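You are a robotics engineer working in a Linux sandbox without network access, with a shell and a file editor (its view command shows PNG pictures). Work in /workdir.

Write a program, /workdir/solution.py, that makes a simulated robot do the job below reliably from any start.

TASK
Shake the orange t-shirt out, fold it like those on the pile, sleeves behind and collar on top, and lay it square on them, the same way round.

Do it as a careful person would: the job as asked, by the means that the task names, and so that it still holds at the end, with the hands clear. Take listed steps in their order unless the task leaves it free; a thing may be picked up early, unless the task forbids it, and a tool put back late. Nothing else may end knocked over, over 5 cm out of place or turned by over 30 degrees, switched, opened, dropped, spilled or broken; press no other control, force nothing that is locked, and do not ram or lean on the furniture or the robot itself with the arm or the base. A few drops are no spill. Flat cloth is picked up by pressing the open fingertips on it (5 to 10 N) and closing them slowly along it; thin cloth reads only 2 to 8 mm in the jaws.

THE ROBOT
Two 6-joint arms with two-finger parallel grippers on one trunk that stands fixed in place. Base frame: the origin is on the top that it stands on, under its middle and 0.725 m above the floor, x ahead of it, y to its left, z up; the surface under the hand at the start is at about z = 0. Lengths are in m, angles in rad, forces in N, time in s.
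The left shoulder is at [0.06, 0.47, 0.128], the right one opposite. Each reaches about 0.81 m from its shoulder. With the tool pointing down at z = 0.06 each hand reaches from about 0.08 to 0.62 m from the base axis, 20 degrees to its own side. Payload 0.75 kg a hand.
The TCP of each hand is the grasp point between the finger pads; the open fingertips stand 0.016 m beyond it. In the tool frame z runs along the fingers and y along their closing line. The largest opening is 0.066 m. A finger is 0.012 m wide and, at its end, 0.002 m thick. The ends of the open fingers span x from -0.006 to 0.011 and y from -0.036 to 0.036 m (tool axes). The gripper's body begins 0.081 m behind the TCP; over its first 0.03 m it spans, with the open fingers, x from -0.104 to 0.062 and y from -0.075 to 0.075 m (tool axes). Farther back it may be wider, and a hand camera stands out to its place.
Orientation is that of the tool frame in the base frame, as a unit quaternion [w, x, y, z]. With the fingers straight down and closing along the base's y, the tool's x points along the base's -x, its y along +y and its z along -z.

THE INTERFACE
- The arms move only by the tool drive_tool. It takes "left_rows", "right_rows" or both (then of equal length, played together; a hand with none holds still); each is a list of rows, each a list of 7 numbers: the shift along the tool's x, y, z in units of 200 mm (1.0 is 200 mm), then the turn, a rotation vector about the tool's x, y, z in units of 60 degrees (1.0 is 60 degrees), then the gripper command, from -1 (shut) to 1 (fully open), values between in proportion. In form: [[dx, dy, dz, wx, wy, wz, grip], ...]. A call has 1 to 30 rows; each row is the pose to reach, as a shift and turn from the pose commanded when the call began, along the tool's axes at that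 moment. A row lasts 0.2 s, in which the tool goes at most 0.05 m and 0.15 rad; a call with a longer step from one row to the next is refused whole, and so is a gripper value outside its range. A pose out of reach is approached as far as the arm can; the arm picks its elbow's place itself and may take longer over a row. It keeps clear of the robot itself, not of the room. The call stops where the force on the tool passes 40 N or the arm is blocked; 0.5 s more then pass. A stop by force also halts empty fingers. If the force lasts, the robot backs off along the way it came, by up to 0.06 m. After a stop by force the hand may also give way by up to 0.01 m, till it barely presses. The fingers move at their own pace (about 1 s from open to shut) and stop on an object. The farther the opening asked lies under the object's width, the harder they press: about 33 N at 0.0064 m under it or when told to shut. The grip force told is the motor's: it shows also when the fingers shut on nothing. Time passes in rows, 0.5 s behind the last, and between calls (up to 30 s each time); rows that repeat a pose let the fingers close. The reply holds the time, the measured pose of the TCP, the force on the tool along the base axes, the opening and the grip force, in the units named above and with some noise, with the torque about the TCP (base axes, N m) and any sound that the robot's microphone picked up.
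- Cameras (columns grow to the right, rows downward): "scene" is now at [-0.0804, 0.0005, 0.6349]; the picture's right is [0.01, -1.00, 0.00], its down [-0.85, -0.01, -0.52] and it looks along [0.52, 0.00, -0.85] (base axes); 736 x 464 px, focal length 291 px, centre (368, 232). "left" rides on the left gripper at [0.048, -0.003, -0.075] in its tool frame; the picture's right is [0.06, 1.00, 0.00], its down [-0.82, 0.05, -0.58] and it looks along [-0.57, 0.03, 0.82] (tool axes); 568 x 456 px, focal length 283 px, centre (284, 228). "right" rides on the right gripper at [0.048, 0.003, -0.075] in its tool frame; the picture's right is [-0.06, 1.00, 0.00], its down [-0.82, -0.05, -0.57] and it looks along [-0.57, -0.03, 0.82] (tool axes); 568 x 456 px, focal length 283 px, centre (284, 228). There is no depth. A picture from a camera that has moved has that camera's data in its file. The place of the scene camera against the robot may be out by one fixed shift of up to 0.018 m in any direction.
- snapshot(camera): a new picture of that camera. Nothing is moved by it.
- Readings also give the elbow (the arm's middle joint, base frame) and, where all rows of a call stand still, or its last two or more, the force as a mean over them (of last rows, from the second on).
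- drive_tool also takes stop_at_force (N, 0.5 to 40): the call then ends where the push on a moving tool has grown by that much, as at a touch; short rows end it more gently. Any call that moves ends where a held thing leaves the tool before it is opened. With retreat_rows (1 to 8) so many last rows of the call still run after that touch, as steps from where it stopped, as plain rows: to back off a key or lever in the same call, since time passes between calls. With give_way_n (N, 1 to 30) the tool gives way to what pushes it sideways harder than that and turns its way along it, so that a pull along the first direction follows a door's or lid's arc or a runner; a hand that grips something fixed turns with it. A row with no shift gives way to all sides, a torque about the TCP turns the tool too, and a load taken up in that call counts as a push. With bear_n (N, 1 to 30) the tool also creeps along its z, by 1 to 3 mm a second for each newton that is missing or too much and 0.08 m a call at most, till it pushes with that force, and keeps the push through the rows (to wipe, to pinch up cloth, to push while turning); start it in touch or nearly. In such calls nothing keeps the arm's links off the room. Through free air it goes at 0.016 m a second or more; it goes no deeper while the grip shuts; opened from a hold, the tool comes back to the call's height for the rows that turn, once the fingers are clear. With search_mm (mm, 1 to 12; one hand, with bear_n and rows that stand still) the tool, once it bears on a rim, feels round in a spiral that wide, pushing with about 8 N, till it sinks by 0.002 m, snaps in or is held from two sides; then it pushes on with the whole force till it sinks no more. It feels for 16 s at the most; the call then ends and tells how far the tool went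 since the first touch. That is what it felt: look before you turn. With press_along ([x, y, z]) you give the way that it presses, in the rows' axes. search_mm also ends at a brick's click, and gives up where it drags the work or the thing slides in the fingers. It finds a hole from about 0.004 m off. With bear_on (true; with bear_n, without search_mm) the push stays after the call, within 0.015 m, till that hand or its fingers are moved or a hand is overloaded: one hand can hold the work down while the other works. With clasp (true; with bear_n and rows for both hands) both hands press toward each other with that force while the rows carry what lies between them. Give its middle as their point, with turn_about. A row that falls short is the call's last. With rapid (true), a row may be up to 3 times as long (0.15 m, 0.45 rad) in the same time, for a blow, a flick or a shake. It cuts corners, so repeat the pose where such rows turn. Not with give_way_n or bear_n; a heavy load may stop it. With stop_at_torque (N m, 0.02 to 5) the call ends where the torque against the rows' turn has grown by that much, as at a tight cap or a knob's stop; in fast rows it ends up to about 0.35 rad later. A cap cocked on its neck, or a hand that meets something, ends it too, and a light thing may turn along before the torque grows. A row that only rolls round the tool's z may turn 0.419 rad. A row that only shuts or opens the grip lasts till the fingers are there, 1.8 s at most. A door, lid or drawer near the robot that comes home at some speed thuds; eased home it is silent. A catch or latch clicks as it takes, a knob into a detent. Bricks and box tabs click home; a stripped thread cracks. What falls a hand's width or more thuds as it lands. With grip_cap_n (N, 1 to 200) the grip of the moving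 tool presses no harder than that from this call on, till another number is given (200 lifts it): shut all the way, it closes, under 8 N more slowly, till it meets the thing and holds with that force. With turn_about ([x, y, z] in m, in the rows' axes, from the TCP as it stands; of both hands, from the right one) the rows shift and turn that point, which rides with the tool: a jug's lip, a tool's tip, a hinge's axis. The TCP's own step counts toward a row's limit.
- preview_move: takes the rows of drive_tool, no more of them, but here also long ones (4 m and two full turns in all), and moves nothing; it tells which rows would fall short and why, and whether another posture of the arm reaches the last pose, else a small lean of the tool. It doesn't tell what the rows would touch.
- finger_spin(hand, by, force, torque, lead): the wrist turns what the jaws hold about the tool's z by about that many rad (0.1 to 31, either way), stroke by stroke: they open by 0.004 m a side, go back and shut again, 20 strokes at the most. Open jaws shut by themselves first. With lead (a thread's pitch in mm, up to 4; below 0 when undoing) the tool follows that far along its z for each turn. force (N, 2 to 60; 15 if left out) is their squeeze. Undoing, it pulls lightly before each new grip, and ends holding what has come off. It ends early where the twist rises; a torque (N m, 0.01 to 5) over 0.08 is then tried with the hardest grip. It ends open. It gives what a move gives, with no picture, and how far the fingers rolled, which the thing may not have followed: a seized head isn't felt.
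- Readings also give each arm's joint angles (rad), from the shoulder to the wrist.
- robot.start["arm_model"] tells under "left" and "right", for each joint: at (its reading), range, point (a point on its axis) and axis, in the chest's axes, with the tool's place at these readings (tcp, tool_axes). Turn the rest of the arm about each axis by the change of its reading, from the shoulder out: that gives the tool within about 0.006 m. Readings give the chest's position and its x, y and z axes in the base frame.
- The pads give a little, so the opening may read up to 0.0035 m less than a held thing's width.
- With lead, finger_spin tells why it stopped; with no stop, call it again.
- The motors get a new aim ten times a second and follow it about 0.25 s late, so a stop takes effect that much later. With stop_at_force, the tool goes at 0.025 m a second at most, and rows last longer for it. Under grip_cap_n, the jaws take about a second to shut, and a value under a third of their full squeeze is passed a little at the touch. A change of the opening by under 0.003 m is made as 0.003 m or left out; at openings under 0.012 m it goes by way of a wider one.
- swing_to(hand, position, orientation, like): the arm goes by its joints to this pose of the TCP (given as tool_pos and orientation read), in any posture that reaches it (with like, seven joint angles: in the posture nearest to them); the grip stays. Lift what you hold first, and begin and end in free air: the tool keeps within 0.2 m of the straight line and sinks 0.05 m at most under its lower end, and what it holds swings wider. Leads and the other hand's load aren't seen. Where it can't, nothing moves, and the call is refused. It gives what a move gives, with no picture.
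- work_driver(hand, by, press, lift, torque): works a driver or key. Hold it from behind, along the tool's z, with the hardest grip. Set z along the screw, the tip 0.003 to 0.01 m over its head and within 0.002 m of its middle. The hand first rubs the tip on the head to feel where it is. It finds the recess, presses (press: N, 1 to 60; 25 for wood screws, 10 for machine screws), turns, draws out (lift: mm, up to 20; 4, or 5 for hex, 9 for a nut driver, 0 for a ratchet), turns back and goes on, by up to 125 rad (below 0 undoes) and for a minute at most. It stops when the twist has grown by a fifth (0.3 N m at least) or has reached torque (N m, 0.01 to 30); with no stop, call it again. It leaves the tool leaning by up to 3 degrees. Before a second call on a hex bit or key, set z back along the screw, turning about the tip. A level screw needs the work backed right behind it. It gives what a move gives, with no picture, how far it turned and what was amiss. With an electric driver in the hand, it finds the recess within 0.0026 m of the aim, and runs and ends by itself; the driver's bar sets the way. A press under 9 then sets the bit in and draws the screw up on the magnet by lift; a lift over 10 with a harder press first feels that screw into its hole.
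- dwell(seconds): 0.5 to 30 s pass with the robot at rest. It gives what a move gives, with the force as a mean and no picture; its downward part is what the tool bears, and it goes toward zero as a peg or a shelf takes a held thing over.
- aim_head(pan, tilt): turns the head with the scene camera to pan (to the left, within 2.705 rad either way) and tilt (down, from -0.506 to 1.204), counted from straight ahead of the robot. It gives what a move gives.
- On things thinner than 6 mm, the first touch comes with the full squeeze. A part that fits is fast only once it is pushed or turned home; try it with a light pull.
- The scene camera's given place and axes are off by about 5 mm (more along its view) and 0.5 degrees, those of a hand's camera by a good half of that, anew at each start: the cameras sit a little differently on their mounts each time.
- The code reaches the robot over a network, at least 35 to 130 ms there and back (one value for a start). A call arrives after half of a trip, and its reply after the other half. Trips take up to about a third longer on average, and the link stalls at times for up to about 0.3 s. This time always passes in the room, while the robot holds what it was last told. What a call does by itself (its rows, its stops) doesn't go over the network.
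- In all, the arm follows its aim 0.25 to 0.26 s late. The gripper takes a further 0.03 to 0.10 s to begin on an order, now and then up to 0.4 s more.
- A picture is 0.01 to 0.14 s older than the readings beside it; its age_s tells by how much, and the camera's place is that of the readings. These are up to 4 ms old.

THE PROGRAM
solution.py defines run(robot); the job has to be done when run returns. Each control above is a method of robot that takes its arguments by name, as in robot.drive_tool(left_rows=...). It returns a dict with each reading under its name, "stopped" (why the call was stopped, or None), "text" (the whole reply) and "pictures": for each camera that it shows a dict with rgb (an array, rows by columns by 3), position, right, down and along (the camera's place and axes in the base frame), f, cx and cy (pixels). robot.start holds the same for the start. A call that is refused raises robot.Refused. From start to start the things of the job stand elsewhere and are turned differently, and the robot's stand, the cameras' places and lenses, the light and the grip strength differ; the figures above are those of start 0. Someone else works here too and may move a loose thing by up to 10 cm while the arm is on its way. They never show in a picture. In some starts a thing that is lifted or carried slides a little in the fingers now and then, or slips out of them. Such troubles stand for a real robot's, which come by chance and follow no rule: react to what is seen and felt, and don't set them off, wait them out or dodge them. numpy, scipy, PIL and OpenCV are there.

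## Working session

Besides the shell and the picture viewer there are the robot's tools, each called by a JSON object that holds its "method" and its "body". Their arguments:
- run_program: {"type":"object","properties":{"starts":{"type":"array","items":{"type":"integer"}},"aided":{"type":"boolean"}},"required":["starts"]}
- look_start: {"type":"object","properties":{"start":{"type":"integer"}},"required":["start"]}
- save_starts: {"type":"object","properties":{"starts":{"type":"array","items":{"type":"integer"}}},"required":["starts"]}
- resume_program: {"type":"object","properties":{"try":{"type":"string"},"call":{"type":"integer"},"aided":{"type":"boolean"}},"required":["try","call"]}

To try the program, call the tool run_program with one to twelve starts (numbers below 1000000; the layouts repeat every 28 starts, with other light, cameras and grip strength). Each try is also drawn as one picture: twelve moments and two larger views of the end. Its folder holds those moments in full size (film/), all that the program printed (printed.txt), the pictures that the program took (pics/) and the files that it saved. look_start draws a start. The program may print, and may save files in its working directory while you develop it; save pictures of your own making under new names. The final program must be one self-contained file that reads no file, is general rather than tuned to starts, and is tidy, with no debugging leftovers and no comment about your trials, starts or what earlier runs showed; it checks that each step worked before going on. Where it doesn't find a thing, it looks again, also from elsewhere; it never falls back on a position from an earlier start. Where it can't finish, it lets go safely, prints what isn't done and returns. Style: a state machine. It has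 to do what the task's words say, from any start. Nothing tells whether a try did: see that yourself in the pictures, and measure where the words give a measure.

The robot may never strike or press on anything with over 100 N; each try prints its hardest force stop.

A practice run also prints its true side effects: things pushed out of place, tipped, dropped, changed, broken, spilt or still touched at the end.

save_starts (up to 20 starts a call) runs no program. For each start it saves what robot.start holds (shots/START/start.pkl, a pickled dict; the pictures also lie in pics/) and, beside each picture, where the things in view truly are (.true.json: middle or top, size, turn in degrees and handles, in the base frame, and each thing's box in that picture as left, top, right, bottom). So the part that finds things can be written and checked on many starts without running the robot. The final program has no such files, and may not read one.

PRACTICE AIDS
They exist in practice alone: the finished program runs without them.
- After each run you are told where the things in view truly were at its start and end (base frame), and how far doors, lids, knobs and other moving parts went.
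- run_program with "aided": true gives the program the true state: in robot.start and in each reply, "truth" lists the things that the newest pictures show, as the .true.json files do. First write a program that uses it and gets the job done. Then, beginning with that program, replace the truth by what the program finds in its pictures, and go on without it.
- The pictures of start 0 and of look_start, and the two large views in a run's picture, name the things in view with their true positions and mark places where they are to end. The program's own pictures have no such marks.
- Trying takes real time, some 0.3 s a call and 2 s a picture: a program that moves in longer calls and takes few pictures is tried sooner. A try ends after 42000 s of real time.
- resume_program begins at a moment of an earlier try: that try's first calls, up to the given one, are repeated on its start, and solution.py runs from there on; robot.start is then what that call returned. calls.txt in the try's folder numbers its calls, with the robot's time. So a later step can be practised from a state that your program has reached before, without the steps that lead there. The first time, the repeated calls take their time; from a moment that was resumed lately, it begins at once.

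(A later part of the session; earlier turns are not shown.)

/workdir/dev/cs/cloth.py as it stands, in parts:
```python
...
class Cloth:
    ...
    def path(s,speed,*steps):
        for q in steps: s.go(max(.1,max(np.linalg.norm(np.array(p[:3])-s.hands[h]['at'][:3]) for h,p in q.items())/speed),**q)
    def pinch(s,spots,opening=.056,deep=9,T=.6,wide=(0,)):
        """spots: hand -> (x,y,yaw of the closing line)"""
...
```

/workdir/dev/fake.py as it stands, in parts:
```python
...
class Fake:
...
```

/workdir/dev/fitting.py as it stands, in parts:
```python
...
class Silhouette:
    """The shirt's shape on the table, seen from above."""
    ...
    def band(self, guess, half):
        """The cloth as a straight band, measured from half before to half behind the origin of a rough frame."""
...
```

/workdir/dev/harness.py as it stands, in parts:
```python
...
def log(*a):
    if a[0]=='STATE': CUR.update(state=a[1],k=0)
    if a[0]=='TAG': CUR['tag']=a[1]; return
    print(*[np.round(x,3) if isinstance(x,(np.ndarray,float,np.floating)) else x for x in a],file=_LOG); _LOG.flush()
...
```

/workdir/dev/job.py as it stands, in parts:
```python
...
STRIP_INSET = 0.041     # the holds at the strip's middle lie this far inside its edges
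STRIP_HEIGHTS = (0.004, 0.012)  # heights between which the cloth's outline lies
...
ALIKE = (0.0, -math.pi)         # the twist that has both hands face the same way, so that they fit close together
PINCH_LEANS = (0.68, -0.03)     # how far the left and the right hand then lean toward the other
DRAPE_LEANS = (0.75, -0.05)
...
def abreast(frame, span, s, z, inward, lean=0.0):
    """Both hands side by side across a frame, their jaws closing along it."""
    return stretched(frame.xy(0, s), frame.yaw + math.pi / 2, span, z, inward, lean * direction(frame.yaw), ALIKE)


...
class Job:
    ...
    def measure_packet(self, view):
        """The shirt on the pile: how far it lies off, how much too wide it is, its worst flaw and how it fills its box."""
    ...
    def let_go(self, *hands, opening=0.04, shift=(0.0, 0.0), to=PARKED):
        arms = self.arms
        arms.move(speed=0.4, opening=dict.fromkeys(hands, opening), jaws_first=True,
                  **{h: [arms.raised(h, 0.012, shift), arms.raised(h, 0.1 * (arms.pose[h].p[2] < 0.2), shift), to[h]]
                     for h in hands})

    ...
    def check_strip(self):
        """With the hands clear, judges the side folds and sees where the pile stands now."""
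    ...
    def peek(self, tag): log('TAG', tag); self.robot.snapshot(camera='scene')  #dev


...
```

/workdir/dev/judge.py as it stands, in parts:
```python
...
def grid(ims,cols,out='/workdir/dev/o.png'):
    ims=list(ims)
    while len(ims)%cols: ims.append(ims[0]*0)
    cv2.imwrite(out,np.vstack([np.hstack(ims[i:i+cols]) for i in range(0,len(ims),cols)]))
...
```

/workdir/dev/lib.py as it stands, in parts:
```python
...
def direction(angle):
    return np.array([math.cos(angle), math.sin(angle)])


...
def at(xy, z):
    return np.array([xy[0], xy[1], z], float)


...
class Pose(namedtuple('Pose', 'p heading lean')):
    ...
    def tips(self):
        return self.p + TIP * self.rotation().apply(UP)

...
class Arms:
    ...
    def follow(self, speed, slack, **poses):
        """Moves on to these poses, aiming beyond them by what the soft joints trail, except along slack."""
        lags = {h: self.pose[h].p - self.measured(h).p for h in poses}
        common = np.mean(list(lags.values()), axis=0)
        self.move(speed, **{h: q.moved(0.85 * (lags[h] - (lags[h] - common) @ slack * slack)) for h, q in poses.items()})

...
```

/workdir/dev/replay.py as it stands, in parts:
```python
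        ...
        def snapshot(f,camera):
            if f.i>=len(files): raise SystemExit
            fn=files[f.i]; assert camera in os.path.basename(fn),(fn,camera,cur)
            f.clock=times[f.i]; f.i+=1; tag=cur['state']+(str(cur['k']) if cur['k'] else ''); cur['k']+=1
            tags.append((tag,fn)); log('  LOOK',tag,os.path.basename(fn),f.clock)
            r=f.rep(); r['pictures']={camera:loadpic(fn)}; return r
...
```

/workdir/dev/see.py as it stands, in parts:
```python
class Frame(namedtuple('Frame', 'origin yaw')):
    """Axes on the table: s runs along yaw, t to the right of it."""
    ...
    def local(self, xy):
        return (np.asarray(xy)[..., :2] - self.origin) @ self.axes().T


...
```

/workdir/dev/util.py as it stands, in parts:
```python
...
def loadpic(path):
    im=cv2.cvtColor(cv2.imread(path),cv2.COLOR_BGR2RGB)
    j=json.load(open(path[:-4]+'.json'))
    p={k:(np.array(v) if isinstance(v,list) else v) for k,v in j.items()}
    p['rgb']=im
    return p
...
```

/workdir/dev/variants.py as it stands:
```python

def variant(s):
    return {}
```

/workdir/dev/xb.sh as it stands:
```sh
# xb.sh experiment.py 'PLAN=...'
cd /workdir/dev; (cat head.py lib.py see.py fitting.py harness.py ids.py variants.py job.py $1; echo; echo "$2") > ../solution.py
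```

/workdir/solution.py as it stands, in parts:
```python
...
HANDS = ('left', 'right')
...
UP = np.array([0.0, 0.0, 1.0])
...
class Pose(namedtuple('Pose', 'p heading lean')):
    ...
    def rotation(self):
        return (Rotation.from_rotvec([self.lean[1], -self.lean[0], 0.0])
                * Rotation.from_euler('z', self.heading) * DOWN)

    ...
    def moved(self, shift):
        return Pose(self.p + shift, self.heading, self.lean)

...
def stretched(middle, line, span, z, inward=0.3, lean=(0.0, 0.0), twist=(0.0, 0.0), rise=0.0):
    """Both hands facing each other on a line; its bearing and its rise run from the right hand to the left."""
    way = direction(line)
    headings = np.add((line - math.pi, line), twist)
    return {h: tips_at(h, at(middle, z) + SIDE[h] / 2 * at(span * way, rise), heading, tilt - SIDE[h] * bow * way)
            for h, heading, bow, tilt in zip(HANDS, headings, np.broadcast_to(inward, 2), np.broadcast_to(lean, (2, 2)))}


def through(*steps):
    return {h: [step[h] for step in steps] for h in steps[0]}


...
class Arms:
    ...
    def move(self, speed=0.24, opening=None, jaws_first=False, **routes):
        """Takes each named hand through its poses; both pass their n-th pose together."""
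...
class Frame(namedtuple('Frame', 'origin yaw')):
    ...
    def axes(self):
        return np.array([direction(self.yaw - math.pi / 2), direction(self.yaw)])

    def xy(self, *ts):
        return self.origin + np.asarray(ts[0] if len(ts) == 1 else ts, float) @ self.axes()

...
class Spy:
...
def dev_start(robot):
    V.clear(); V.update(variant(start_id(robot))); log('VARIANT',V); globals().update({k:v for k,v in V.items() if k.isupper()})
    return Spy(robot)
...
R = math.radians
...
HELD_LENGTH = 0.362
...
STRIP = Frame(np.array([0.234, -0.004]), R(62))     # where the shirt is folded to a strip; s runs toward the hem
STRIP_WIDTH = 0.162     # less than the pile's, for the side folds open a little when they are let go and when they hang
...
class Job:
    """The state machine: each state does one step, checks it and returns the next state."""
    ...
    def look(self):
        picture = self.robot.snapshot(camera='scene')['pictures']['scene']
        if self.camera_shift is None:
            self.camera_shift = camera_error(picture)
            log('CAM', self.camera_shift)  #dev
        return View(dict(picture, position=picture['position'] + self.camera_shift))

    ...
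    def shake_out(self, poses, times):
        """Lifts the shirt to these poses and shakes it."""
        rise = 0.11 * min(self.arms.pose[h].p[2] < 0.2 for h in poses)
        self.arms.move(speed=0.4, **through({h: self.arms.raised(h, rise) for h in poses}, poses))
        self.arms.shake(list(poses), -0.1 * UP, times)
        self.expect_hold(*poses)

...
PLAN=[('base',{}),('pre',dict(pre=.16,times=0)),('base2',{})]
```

```bash
cd /workdir/runs/024_start117; cat log.txt | cut -c1-150; ls pics | grep png | tr '\n' ' '; cd /workdir/dev; cat > xs.py <<'EOF'
"""xs.py dir [cols] : the scene pictures of an experiment"""
import sys,glob,cv2,os,numpy as np
from judge import grid
ims=[]
for d in sys.argv[1].split(','):
  tags=[l.split()[1] for l in open(f'/workdir/runs/{d}/log.txt') if l.startswith('LOOK')]
  fs=sorted(f for f in glob.glob(f'/workdir/runs/{d}/pics/*.png'))[-len(tags):]
  for t,f in zip(tags,fs):
    if len(sys.argv)>3 and not __import__('re').fullmatch(sys.argv[3],t): continue
    im=cv2.imread(f); im=im[20:330,150:560] if 'scene' in f else cv2.resize(im,(410,310)); im=np.clip(im*(200/np.percentile(im,90)),0,255).astype('u1')
    k=float(os.environ.get('K',1)); im=cv2.resize(im,None,fx=k,fy=k,interpolation=cv2.INTER_AREA)
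    cv2.putText(im,d.split('start')[1]+' '+t,(4,16),0,.55,(255,0,255),2); ims.append(im)
grid(ims,int(sys.argv[2]))
EOF
python xs.py 024_start117 3
```

```text
VARIANT {}
  #1 t=101.0 (14s) n=7 rapid | l [0.363, 0.212, 0.449] F[-0.9, -0.7, -6.3] w0.0033 | r [0.187, -0.122, 0.45] F[-3.6, -7.1, -11.3] w0.003 
  #2 t=104.2 (31s) n=7 rapid | l [0.357, 0.216, 0.452] F[-9.4, 3.6, -14.2] w0.0033 | r [0.187, -0.124, 0.442] F[-2.9, -9.7, -13.8] w0.003 
  #3 t=105.4 (38s) n=3 rapid | l [0.258, 0.199, 0.379] F[8.0, -6.5, 7.5] w0.003 | r [0.076, -0.13, 0.374] F[0.7, 8.1, 7.5] w0.003 
LOOK base
  #4 snap scene [[0.239, 0.221, 0.14], [0.241, 0.219, 0.308], [0.064, -0.066, 0.207], [0.09, -0.057, 0.047]] [0.066, -0.154, 0.282] 0.17
CAM [ 0.004 -0.    -0.   ]
  #5 t=108.0 (56s) n=9 | l [0.436, 0.101, 0.196] F[-13.6, 10.2, -6.2] w0.003 | r [0.261, -0.233, 0.194] F[-0.5, 1.3, 3.9] w0.003 
LOOK base1
  #6 snap scene [[0.385, 0.141, 0.002], [0.423, 0.123, 0.122], [0.246, -0.166, 0.029], [0.16, -0.073, 0.001]] [0.257, -0.257, 0.102] 0.31
  #7 t=110.3 (72s) n=8 | l [0.242, 0.199, 0.04] F[5.0, -6.1, -1.5] w0.003 | r [0.071, -0.135, 0.031] F[1.7, -7.7, 1.4] w0.003 
LOOK base2
  #8 snap scene [[0.351, 0.157, 0.002], [0.295, 0.193, 0.002], [0.22, -0.153, 0.012], [0.132, -0.058, 0.001]] [0.129, -0.199, 0.002] 0.48
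  #9 t=112.4 (88s) n=7 rapid | l [0.343, 0.198, 0.531] F[-6.7, 2.9, -13.0] w0.003 | r [0.198, -0.108, 0.36] F[-2.7, -6.1, -8.0] w0.003 
  #10 t=115.6 (109s) n=7 rapid | l [0.343, 0.195, 0.536] F[-6.5, 4.8, -15.3] w0.003 | r [0.202, -0.104, 0.368] F[-1.3, -6.0, -9.3] w0.003 
  #11 t=117.1 (118s) n=4 rapid | l [0.255, 0.196, 0.385] F[8.0, -5.4, 7.1] w0.003 | r [0.082, -0.132, 0.376] F[1.7, -7.7, -8.7] w0.003 
LOOK pre
  #12 snap scene [[0.259, 0.212, 0.143], [0.242, 0.222, 0.317], [0.085, -0.082, 0.205], [0.102, -0.064, 0.052]] [0.075, -0.159, 0.286] 0.14
  #13 t=119.5 (134s) n=9 | l [0.435, 0.1, 0.196] F[-14.6, 9.7, -7.0] w0.003 | r [0.26, -0.235, 0.198] F[-0.9, 1.9, 4.3] w0.003 
LOOK pre1
  #14 snap scene [[0.387, 0.139, 0.002], [0.425, 0.122, 0.121], [0.245, -0.172, 0.032], [0.151, -0.078, 0.001]] [0.25, -0.258, 0.106] 0.32
  #15 t=121.9 (152s) n=8 | l [0.244, 0.202, 0.037] F[4.6, -7.2, -2.2] w0.003 | r [0.07, -0.134, 0.033] F[3.5, -7.5, 0.6] w0.003 
LOOK pre2
  #16 snap scene [[0.374, 0.149, 0.002], [0.298, 0.193, 0.002], [0.222, -0.154, 0.017], [0.138, -0.069, 0.001]] [0.127, -0.197, 0.002] 0.5
  #17 t=124.2 (171s) n=7 rapid | l [0.356, 0.216, 0.451] F[-7.1, 1.5, -9.1] w0.003 | r [0.185, -0.119, 0.448] F[-4.9, -8.3, -14.7] w0.003 
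  #18 t=127.5 (198s) n=7 rapid | l [0.361, 0.214, 0.459] F[-9.2, 3.3, -15.0] w0.003 | r [0.186, -0.122, 0.452] F[-4.4, -8.6, -14.8] w0.003 
  #19 t=128.7 (207s) n=3 rapid | l [0.256, 0.198, 0.383] F[7.8, -5.5, 8.2] w0.003 | r [0.08, -0.128, 0.379] F[0.2, 9.9, 8.4] w0.003 
LOOK base2
  #20 snap scene [[0.245, 0.222, 0.145], [0.24, 0.225, 0.316], [0.076, -0.076, 0.208], [0.074, -0.044, 0.058]] [0.072, -0.155, 0.288] 0.19
  #21 t=131.2 (226s) n=9 | l [0.436, 0.102, 0.195] F[-13.7, 10.0, -7.1] w0.003 | r [0.264, -0.231, 0.197] F[0.4, 1.1, 4.3] w0.003 
LOOK base21
  #22 snap scene [[0.39, 0.143, 0.002], [0.425, 0.126, 0.121], [0.249, -0.172, 0.03], [0.161, -0.077, 0.001]] [0.252, -0.256, 0.106] 0.32
  #23 t=133.5 (247s) n=8 | l [0.244, 0.2, 0.037] F[4.2, -6.7, -2.6] w0.003 | r [0.07, -0.135, 0.032] F[2.5, -7.2, 1.2] w0.003 
LOOK base22
  #24 snap scene [[0.378, 0.15, 0.002], [0.3, 0.191, 0.002], [0.223, -0.154, 0.019], [0.146, -0.066, 0.001]] [0.128, -0.198, 0.002] 0.5
075_scene.png 077_scene.png 079_scene.png 084_scene.png 086_scene.png 088_scene.png 093_scene.png 095_scene.png 097_scene.png 
```

View /workdir/dev/o.png

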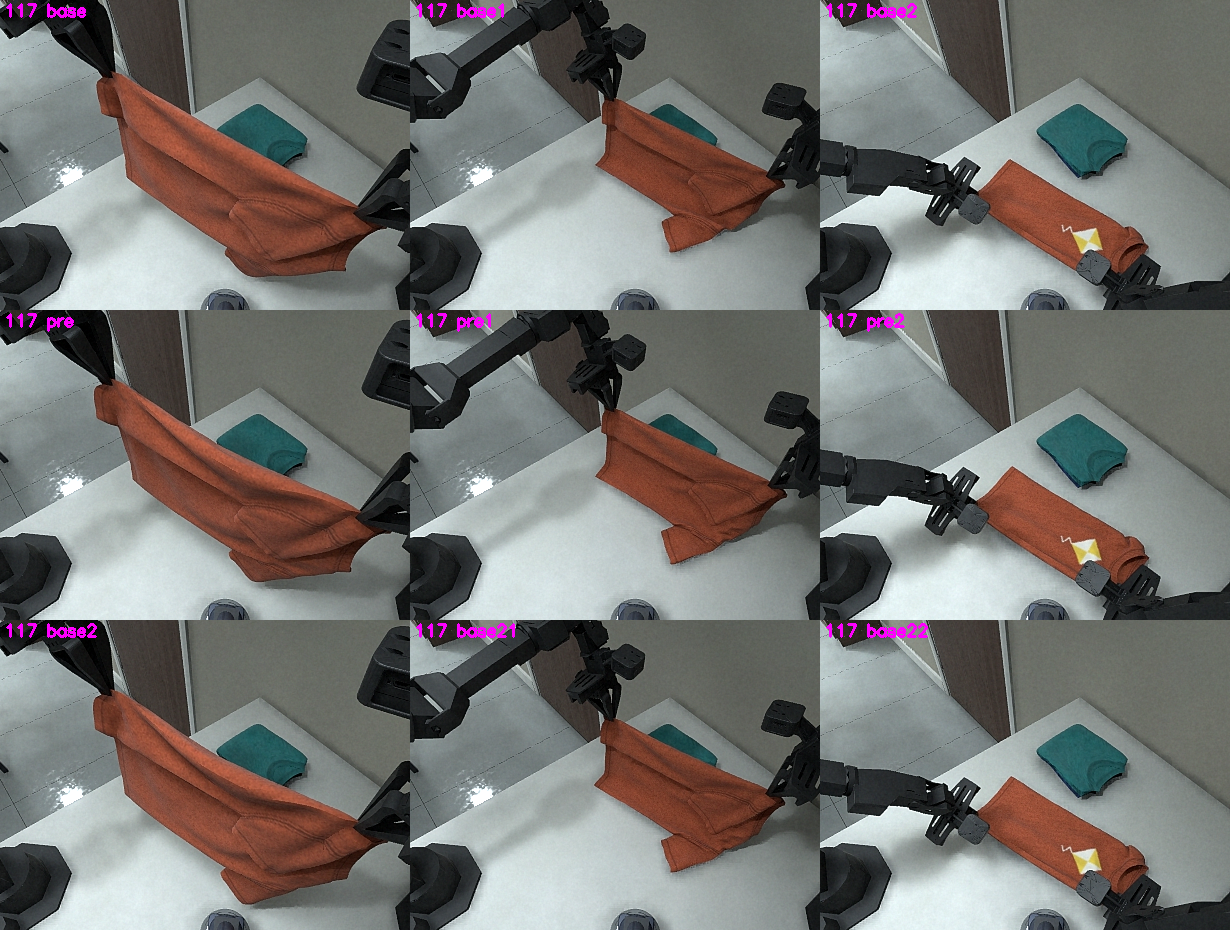

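```bash
cd /workdir/dev; cat > x1.py <<'EOF'


def run(robot):
    robot = dev_start(robot)
    job = Job(robot); robot.arms = job.arms
    for h in HANDS: job.arms.pose[h] = job.arms.pose[h].moved(-0.003 * UP)
    back = -STRIP.axes()[0]
    def fold(tag, twist=(0, 0), span=HELD_LENGTH, land=0.0, inward=0.0, times=2, shear=(0, 0), yaw=0.0, keep=0.0, side=0.0):
        CUR.update(state=tag, k=0); turn = STRIP_WIDTH + 0.015; self = job
        def line(near, z, inw=0.3, lean=0.0, rise=0.0, k=1.0, s=0.0, y=0.0):
            leans = -lean * np.outer((0.35, 0.25), back) + k * side * np.outer((0, 1), back)
            return stretched(STRIP.xy(-near, s), STRIP.yaw + y, math.sqrt(span ** 2 - rise ** 2), z, np.add(inw, (0, k * inward)), leans, np.multiply(twist, k), rise=rise)
        self.shake_out(stretched(STRIP.origin + 0.045, STRIP.yaw, span, 0.44, 0.45, twist=twist), times)
        self.arms.move(speed=0.3, **line(0.075, 0.365, 0.4, rise=land, s=shear[0]))
        self.arms.move(speed=0.2, **through(line(0.075, 0.335, 0.4, rise=land, s=shear[0]), line(0.02, 0.3, rise=land, s=shear[0]), line(-0.06, turn + 0.05, rise=0.5 * land, s=np.mean(shear), y=yaw / 2), line(-0.135, turn, s=shear[1], y=yaw)))
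        self.look()
        self.arms.move(speed=0.2, **through(line(-0.07, turn - 0.03, lean=0.4, s=shear[1], y=yaw / 2), line(-0.02, 0.087, (0.1, 0.3), 0.9, k=max(keep, .5), s=shear[1]),
                                            line(0.027, 0.04, (0.1, 0.3), 1.0, k=keep, s=shear[1]), line(0.082, 0.019, (0.1, 0.3), 1.0, k=0, s=shear[1])))
        self.look()
    for tag, kw in PLAN:
        try: fold(tag, **kw)
        except Trouble as e: log('TROUBLE', tag, e)
EOF
sh xb.sh x1.py "PLAN=[('out',dict(inward=-.5)),('twp',dict(twist=(0,.45))),('twm',dict(twist=(0,-.45))),('taut',dict(span=.376)),('slack',dict(span=.348)),('land',dict(land=.05)),('shear',dict(shear=(-.025,.01))),('side',dict(side=.4))]"
cat > xdry.py <<'EOF'
import os,sys; sys.path.insert(0,'/workdir/dev'); os.chdir('/tmp')
from fake import *
from util import loadpic
exec(open('/workdir/solution.py').read())
_l=log
def log(*a):
    _l(*a)
    if a[0] in('TROUBLE','GAPS'): print(*a)
f=Fake(5); pic=loadpic(sys.argv[1]); f.pics=lambda c: pic; Spy.shirt=lambda s: None
P=eval(sys.argv[2])
for h in HANDS:
    f.p[h]=P[h].p; f.R[h]=P[h].rotation(); f.start[h+'_tool_pos']=P[h].p.tolist(); f.start[h+'_orientation']=np.roll(f.R[h].as_quat(),1).tolist(); f.start[h+'_width']=f.st[h+'_width']=float(sys.argv[3])
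run(f); print(f.clock)
EOF
python xdry.py /workdir/runs/023_start117/pics/002_scene.png "stretched(STRIP.origin+.03,STRIP.yaw,.36,.1)" .003
```

```text
  call 3 {'right pitchmax': -0.08} {'left': [0.26, 0.2, 0.38], 'right': [0.08, -0.13, 0.38]}
75.40000000000002
```

{"method": "resume_program", "body": {"try": "023_start117", "call": 55, "aided": true}}

```text
start 117: the program ran to its end; ended at 184 s after 56 calls; force stops 0; side effects: guest tee is still touched; picture: runs/025_start117/film.png
truly, at the start (base frame, m): orange t-shirt middle [0.163, 0.157, 0.03], its own corners (two of the hem, then the upper outer ends) [[0.197, 0.17, 0.002], [0.227, 0.119, 0.002], [0.218, 0.16, 0.023], [0.137, 0.135, 0.001]], the middle of its top edge [0.178, 0.086, 0.003], 21% lying open
truly, at the end (base frame, m): orange t-shirt middle [0.224, -0.021, 0.008], its own corners (two of the hem, then the upper outer ends) [[0.381, 0.156, 0.002], [0.305, 0.192, 0.002], [0.229, -0.16, 0.014], [0.124, -0.085, 0.001]], the middle of its top edge [0.133, -0.197, 0.002], 51% lying open; folded teal t-shirt middle [0.48, -0.06, 0.031], turned 136.0 degrees; folded blue t-shirt middle [0.484, -0.061, 0.01], turned 134.0 degrees
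```

```bash
cd /workdir/dev; d=$(ls ../runs | tail -1); grep -A1 -E "^LOOK.*1$|TROUBLE" ../runs/$d/log.txt | grep -v "^--" | cut -c1-170; K=.9 python xs.py $d 4
```

```text
LOOK out1
  #7 snap scene [[0.372, 0.155, 0.002], [0.296, 0.195, 0.002], [0.226, -0.156, 0.013], [0.116, -0.068, 0.001]] [0.132, -0.198, 0.002] 0.48
LOOK twp1
  #14 snap scene [[0.351, 0.16, 0.002], [0.299, 0.194, 0.002], [0.226, -0.157, 0.011], [0.127, -0.067, 0.001]] [0.124, -0.197, 0.002] 0.49
LOOK twm1
  #21 snap scene [[0.362, 0.158, 0.002], [0.302, 0.191, 0.002], [0.229, -0.158, 0.013], [0.13, -0.077, 0.001]] [0.131, -0.2, 0.002] 0.49
LOOK taut1
  #28 snap scene [[0.392, 0.144, 0.002], [0.302, 0.191, 0.002], [0.226, -0.157, 0.017], [0.13, -0.077, 0.001]] [0.13, -0.201, 0.002] 0.5
LOOK slack1
  #35 snap scene [[0.372, 0.158, 0.002], [0.296, 0.194, 0.002], [0.228, -0.164, 0.012], [0.131, -0.077, 0.001]] [0.13, -0.195, 0.002] 0.49
LOOK land1
  #42 snap scene [[0.382, 0.155, 0.002], [0.303, 0.192, 0.002], [0.226, -0.154, 0.007], [0.163, -0.062, 0.002]] [0.13, -0.197, 0.002] 0.5
LOOK shear1
  #49 snap scene [[0.342, 0.18, 0.002], [0.306, 0.203, 0.002], [0.233, -0.15, 0.015], [0.119, -0.088, 0.001]] [0.137, -0.189, 0.002] 0.49
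LOOK side1
  #56 snap scene [[0.381, 0.156, 0.002], [0.305, 0.192, 0.002], [0.229, -0.16, 0.014], [0.124, -0.085, 0.001]] [0.133, -0.197, 0.002] 0.51
```

View /workdir/dev/o.png

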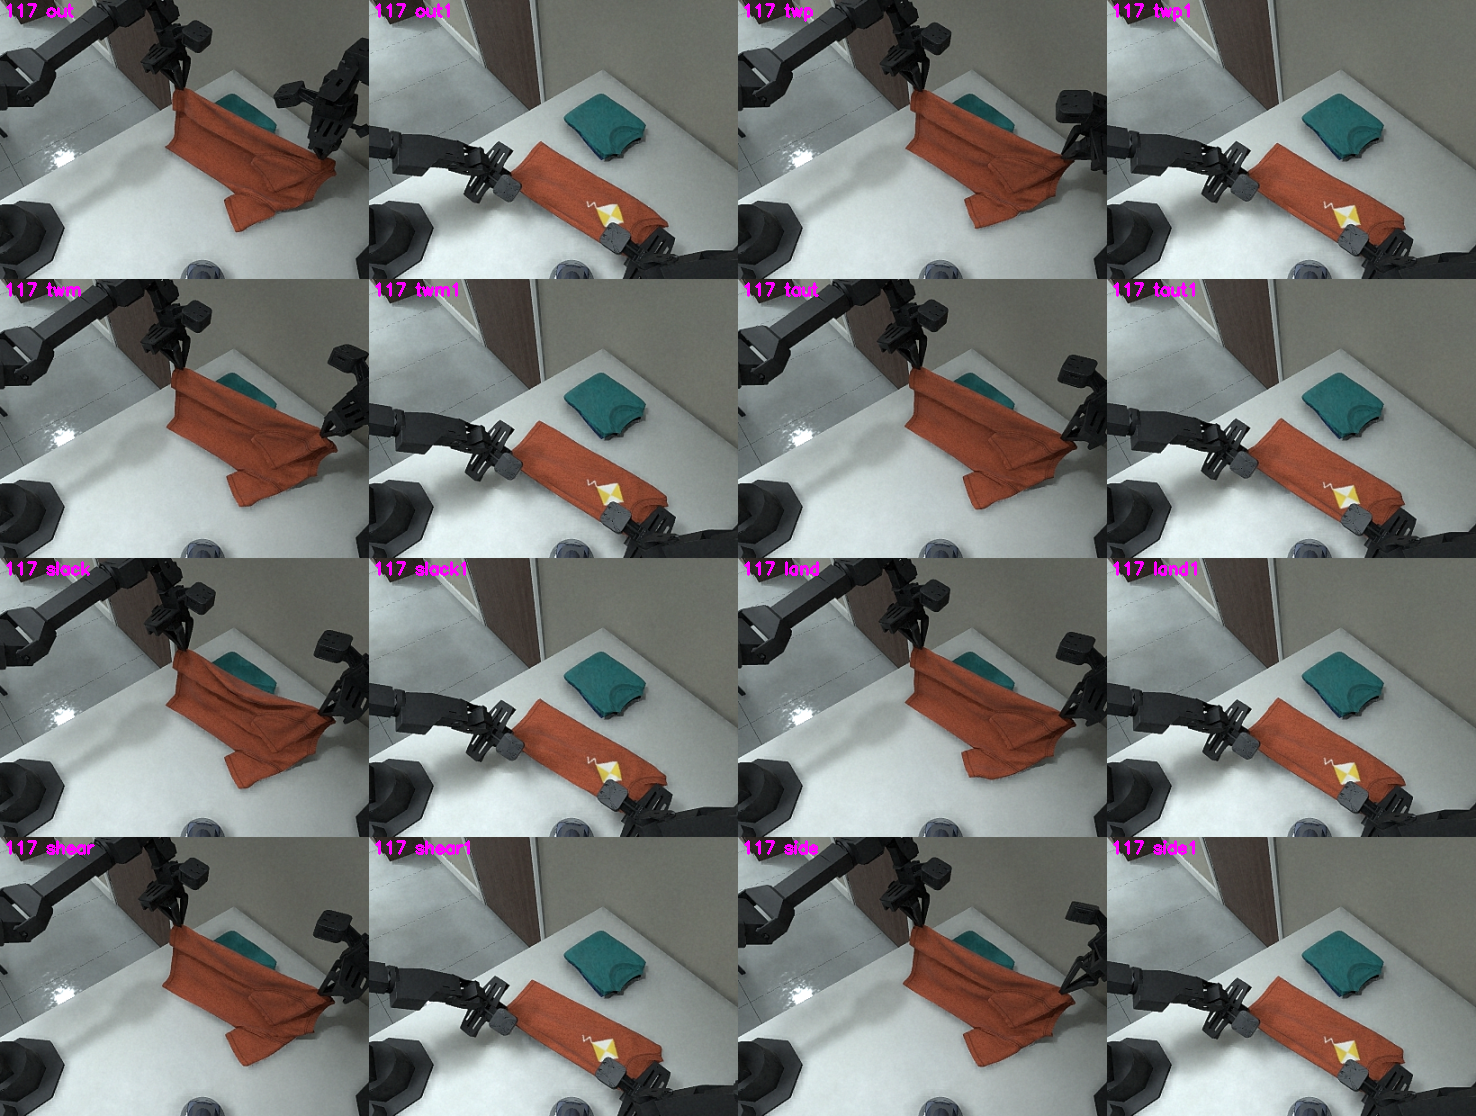

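```bash
cd /workdir/dev; cat > x2.py <<'EOF'


def run(robot):
    robot = dev_start(robot)
    job = self = Job(robot); robot.arms = arms = job.arms
    for h in HANDS: job.arms.pose[h] = job.arms.pose[h].moved(-0.003 * UP)
    back = -STRIP.axes()[0]; self.turn_heights = np.full(2, STRIP_WIDTH + 0.015)
    def fold(tag, span=HELD_LENGTH, inward=0.0, times=3, first=0.0, adapt=True):
        CUR.update(state=tag, k=0); turn, rise = self.turn_heights.mean(), self.turn_heights[0] - self.turn_heights[1]
        def line(near, z, inw=0.3, lean=0.0, rise=0.0, k=1.0):
            leans = -lean * np.outer((0.35, 0.25), back)
            return stretched(STRIP.xy(-near, 0), STRIP.yaw, span, z, np.add(inw, (0, k * inward)), leans, rise=rise)
        self.shake_out(stretched(STRIP.origin + 0.045, STRIP.yaw, span, 0.44, (0.45, 0.45 + first)), times)
        self.arms.move(speed=0.3, **line(0.075, 0.365, 0.4))
        self.arms.move(speed=0.2, **through(line(0.075, 0.335, 0.4), line(0.02, 0.3), line(-0.06, turn + 0.05, rise=0.6 * rise), line(-0.135, turn, rise=rise)))
        self.arms.move(speed=0.2, **through(line(-0.07, turn - 0.03, lean=0.4), line(-0.02, 0.087, (0.1, 0.3), 0.9, k=.5),
                                            line(0.027, 0.04, (0.1, 0.3), 1.0, k=0), line(0.082, 0.019, (0.1, 0.3), 1.0, k=0)))
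        view = self.look()
        widths = Silhouette(view, STRIP_HEIGHTS).band(Frame(STRIP.xy(0, 0.02), STRIP.yaw), 0.09).widths
        excess = np.polyval(np.polyfit(np.linspace(-0.07, 0.11, len(widths)), widths, 1), (0.15, -0.15)) - STRIP_WIDTH
        log('HELD', widths, excess, self.turn_heights)
        if adapt: self.turn_heights -= np.clip(0.6 * excess, -0.012, 0.012)
    def hands(tag):
        for h in HANDS:
            log('TAG', tag + h[0]); robot.snapshot(camera=h)
    def strip(tag):
        self.let_go(*HANDS, opening=0.024, shift=0.018 * back); CUR.update(state='check_strip', k=0); self.check_strip()
        spot = Frame(self.strip.frame.xy(0, 0.005), self.strip.frame.yaw + R(0.5))
        span = np.clip(np.median(self.strip.widths) - 2 * STRIP_INSET, 0.075, 0.11)
        poses = abreast(spot, span, 0.0, 0.012, PINCH_LEANS)
        arms.move(speed=0.45, opening=dict.fromkeys(HANDS, 0.056), **{h: q.moved(0.1 * UP) for h, q in poses.items()})
        hands('high')
        arms.move(speed=0.2, **{h: q.moved(0.035 * UP) for h, q in poses.items()})
        hands('low')
        arms.move(speed=0.2, **poses)
        arms.pinch(list(poses), 6.0)
        hands('pinched'); log('SPOT', spot.origin, math.degrees(spot.yaw), span)
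        self.span = span + 0.01
        arms.move(speed=0.24, **abreast(spot, self.span, 0.0, 0.29, PINCH_LEANS))
        hands('hang')
        self.aim = Frame(self.pile.frame.xy(-0.002, -0.003), self.pile.frame.yaw)
    def drape(tag, rise=0.0, slant=0.0, yaw=0.0, taut=0.0, last=False):
        CUR.update(state=tag, k=0); across = at(self.aim.axes()[0], 0.0)
        def over(s, z, lean=0.0, part=0.0):
            return stretched(self.aim.xy(slant * (1 - part), s), self.aim.yaw + math.pi / 2 + yaw, self.span + taut, z, DRAPE_LEANS, lean * direction(self.aim.yaw), ALIKE, rise * (1 - part))
        arms.move(speed=0.2, **over(-0.145, 0.29))
        lean = -0.2
        for s, z, part in ((-0.135, 0.252, 0.0), (-0.065, 0.185, 0.25), (0.02, 0.112, 0.65), (0.088, 0.058, 1.0)):
            arms.follow(0.16, across, **over(s, z, part * lean, part))
            log('AT', *(np.append(self.aim.local(q.tips()), q.tips()[2]) for q in map(arms.measured, HANDS)), self.span)
            if part == 0.25 and tag == 'd0': self.peek('landed'); hands('landed')
        self.measure_packet(self.look())
        if last:
            self.let_go(*HANDS, opening=0.03, shift=0.025 * direction(self.pile.frame.yaw)); self.measure_packet(self.look())
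        else:
            arms.move(speed=0.2, **through(over(0.05, 0.115, 0.7 * lean, .7), over(-0.02, 0.2, 0.3 * lean, .3), over(-0.1, 0.275)))
    for tag, kw in PLAN:
        try: {'f': fold, 's': strip, 'd': drape}[tag[0]](tag, **kw)
        except Trouble as e: log('TROUBLE', tag, e)
EOF
sh xb.sh x2.py "PLAN=[('fbase',dict(times=2)),('fout',dict(inward=-.5)),('s',{}),('d0',{}),('drise',dict(rise=.008)),('dfall',dict(rise=-.008)),('dtaut',dict(taut=.015)),('dyaw',dict(yaw=.1)),('dslant',dict(slant=.015,last=True))]"
sed -i 's/^f=Fake(5); pic=loadpic(sys.argv\[1\]); f.pics=lambda c: pic/f=Fake(5); pics=[loadpic(p) for p in sys.argv[1].split(",")]; f.pics=lambda c: pics[-1] if CUR["last"][0]=="d" else pics[0]/' xdry.py
python xdry.py /workdir/runs/023_start114/pics/075_scene.png,/workdir/runs/023_start114/pics/090_scene.png "stretched(STRIP.origin+.03,STRIP.yaw,.36,.1)" .006
```

```text
  call 9 {'right pitchmax': -0.08} {'left': [0.26, 0.2, 0.38], 'right': [0.08, -0.13, 0.38]}
  call 15 {'hands': 0.025} {'left': [0.18, 0.02, 0.13], 'right': [0.26, -0.02, 0.13]}
  call 18 {'hands': 0.025} {'left': [0.18, 0.02, 0.06], 'right': [0.26, -0.02, 0.07]}
  call 21 {'hands': 0.025} {'left': [0.18, 0.02, 0.03], 'right': [0.26, -0.02, 0.03]}
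81.00000000000004
```

{"method": "resume_program", "body": {"try": "023_start117", "call": 55, "aided": true}}

```text
start 117: the program ran to its end; ended at 194 s after 74 calls; force stops 0; side effects: none; picture: runs/026_start117/film.png
truly, at the start (base frame, m): orange t-shirt middle [0.163, 0.157, 0.03], its own corners (two of the hem, then the upper outer ends) [[0.197, 0.17, 0.002], [0.227, 0.119, 0.002], [0.218, 0.16, 0.023], [0.137, 0.135, 0.001]], the middle of its top edge [0.178, 0.086, 0.003], 21% lying open
truly, at the end (base frame, m): orange t-shirt middle [0.492, -0.059, 0.053], its own corners (two of the hem, then the upper outer ends) [[0.486, -0.182, 0.046], [0.372, -0.092, 0.051], [0.427, -0.119, 0.046], [0.486, -0.108, 0.051]], the middle of its top edge [0.42, -0.141, 0.043], 30% lying open
```

```bash
cd /workdir/dev; d=$(ls ../runs | tail -1); grep -E "^(HELD|STRIP|PACKET|TROUBLE|SPOT|AT)" ../runs/$d/log.txt | cut -c1-170; K=.75 python xs.py $d 5
```

```text
HELD [0.162 0.161 0.163 0.163 0.163 0.163 0.164 0.165 0.164] [ 0.003 -0.002] [0.177 0.177]
HELD [0.163 0.164 0.163 0.164 0.164 0.166 0.166 0.164 0.164] [0.003 0.001] [0.175 0.178]
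STRIP [ 0.221 -0.009] 61.3 [0.168 0.171 0.172 0.173 0.174 0.178 0.179 0.181 0.179] 0.43 0.007 neck 0.003 creases 0.24
SPOT [ 0.223 -0.005] 61.8 0.092
AT [-0.053 -0.137  0.252] [ 0.05  -0.133  0.256] 0.102
AT [-0.049 -0.066  0.174] [ 0.054 -0.068  0.179] 0.102
AT [-0.052  0.02   0.113] [0.05  0.02  0.113] 0.102
AT [-0.05   0.084  0.066] [0.049 0.089 0.059] 0.102
PACKET [-0.008  0.004  0.005 -0.015] neck 0.009 flaw 0.015 fill 0.839 0
AT [-0.052 -0.137  0.256] [ 0.051 -0.137  0.246] 0.102
AT [-0.05  -0.067  0.175] [ 0.052 -0.07   0.186] 0.102
AT [-0.049  0.019  0.119] [0.051 0.02  0.106] 0.102
AT [-0.051  0.085  0.065] [0.049 0.091 0.059] 0.102
PACKET [-0.007  0.009  0.006 -0.015] neck 0.017 flaw 0.016 fill 0.817 0
AT [-0.052 -0.136  0.248] [ 0.051 -0.136  0.267] 0.102
AT [-0.05  -0.065  0.17 ] [ 0.052 -0.067  0.183] 0.102
AT [-0.052  0.016  0.114] [0.049 0.02  0.112] 0.102
AT [-0.051  0.087  0.068] [0.049 0.087 0.063] 0.102
PACKET [-0.009  0.013  0.008 -0.011] neck 0.014 flaw 0.022 fill 0.809 0
AT [-0.056 -0.135  0.252] [ 0.054 -0.134  0.257] 0.102
AT [-0.053 -0.066  0.174] [ 0.054 -0.068  0.189] 0.102
AT [-0.056  0.02   0.113] [0.052 0.019 0.111] 0.102
AT [-0.054  0.083  0.068] [0.051 0.089 0.059] 0.102
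PACKET [-0.012  0.012  0.005 -0.017] neck 0.009 flaw 0.024 fill 0.82 0
AT [-0.053 -0.14   0.251] [ 0.05  -0.131  0.252] 0.102
AT [-0.047 -0.07   0.174] [ 0.054 -0.065  0.189] 0.102
AT [-0.051  0.012  0.111] [0.049 0.024 0.11 ] 0.102
AT [-0.051  0.08   0.072] [0.048 0.095 0.058] 0.102
PACKET [-0.005  0.016  0.004 -0.015] neck 0.025 flaw 0.021 fill 0.795 0
AT [-0.036 -0.141  0.25 ] [ 0.065 -0.137  0.254] 0.102
AT [-0.037 -0.064  0.173] [ 0.066 -0.07   0.188] 0.102
AT [-0.048  0.017  0.109] [0.056 0.021 0.108] 0.102
AT [-0.049  0.086  0.073] [0.05  0.088 0.065] 0.102
PACKET [-0.008  0.013  0.008 -0.008] neck 0.016 flaw 0.021 fill 0.819 0
PACKET [-0.008  0.014  0.008  0.012] neck 0.016 flaw 0.022 fill 0.852 0
```

View /workdir/dev/o.png

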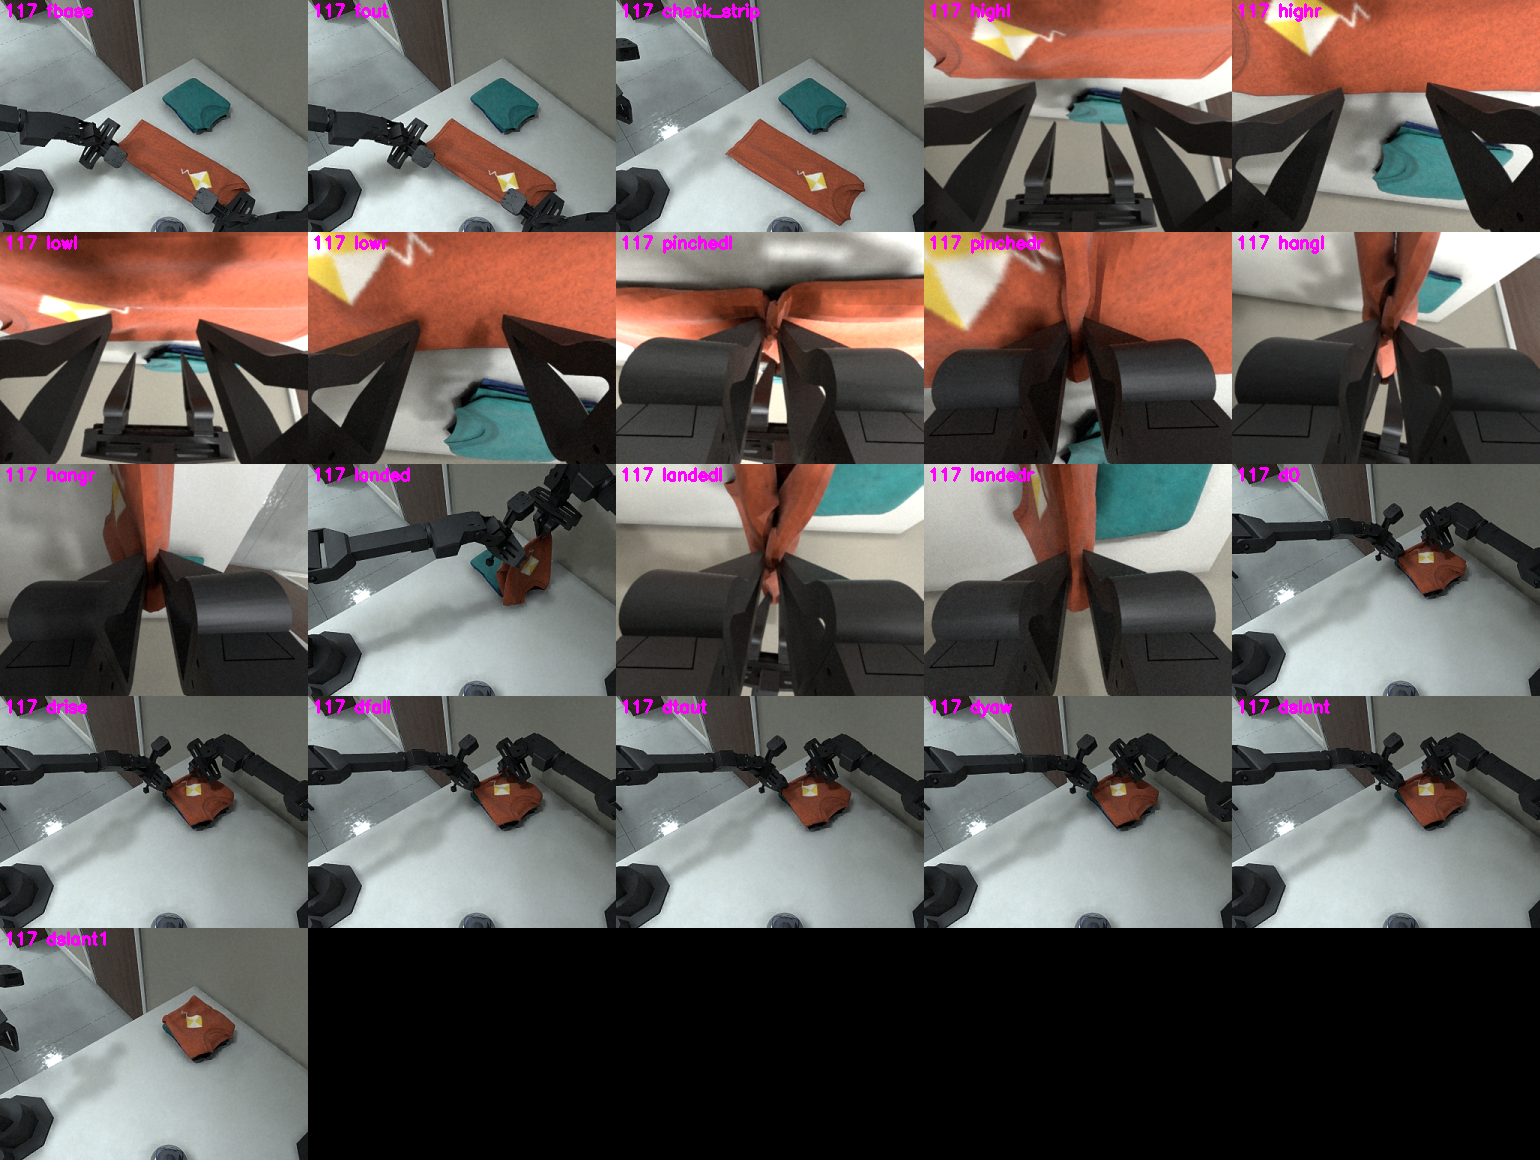

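```bash
cd /workdir/dev; ls ../runs/026_start117/pics/*.png | tr '\n' ' ' | sed 's#../runs/026_start117/pics/##g'; python - <<'EOF'
import cv2,glob,numpy as np
fs=sorted(glob.glob('/workdir/runs/026_start117/pics/*_left.png')+glob.glob('/workdir/runs/026_start117/pics/*_right.png'))
print(fs[:4])
ims=[cv2.imread(f) for f in fs[:4]]
cv2.imwrite('o.png',np.vstack([np.hstack(ims[:2]),np.hstack(ims[2:])]))
EOF
```

```text
078_scene.png 085_scene.png 087_scene.png 089_left.png 090_right.png 092_left.png 093_right.png 098_left.png 099_right.png 102_left.png 103_right.png 107_scene.png 108_left.png 109_right.png 112_scene.png 120_scene.png 128_scene.png 135_scene.png 142_scene.png 149_scene.png 151_scene.png ['/workdir/runs/026_start117/pics/089_left.png', '/workdir/runs/026_start117/pics/090_right.png', '/workdir/runs/026_start117/pics/092_left.png', '/workdir/runs/026_start117/pics/093_right.png']
```

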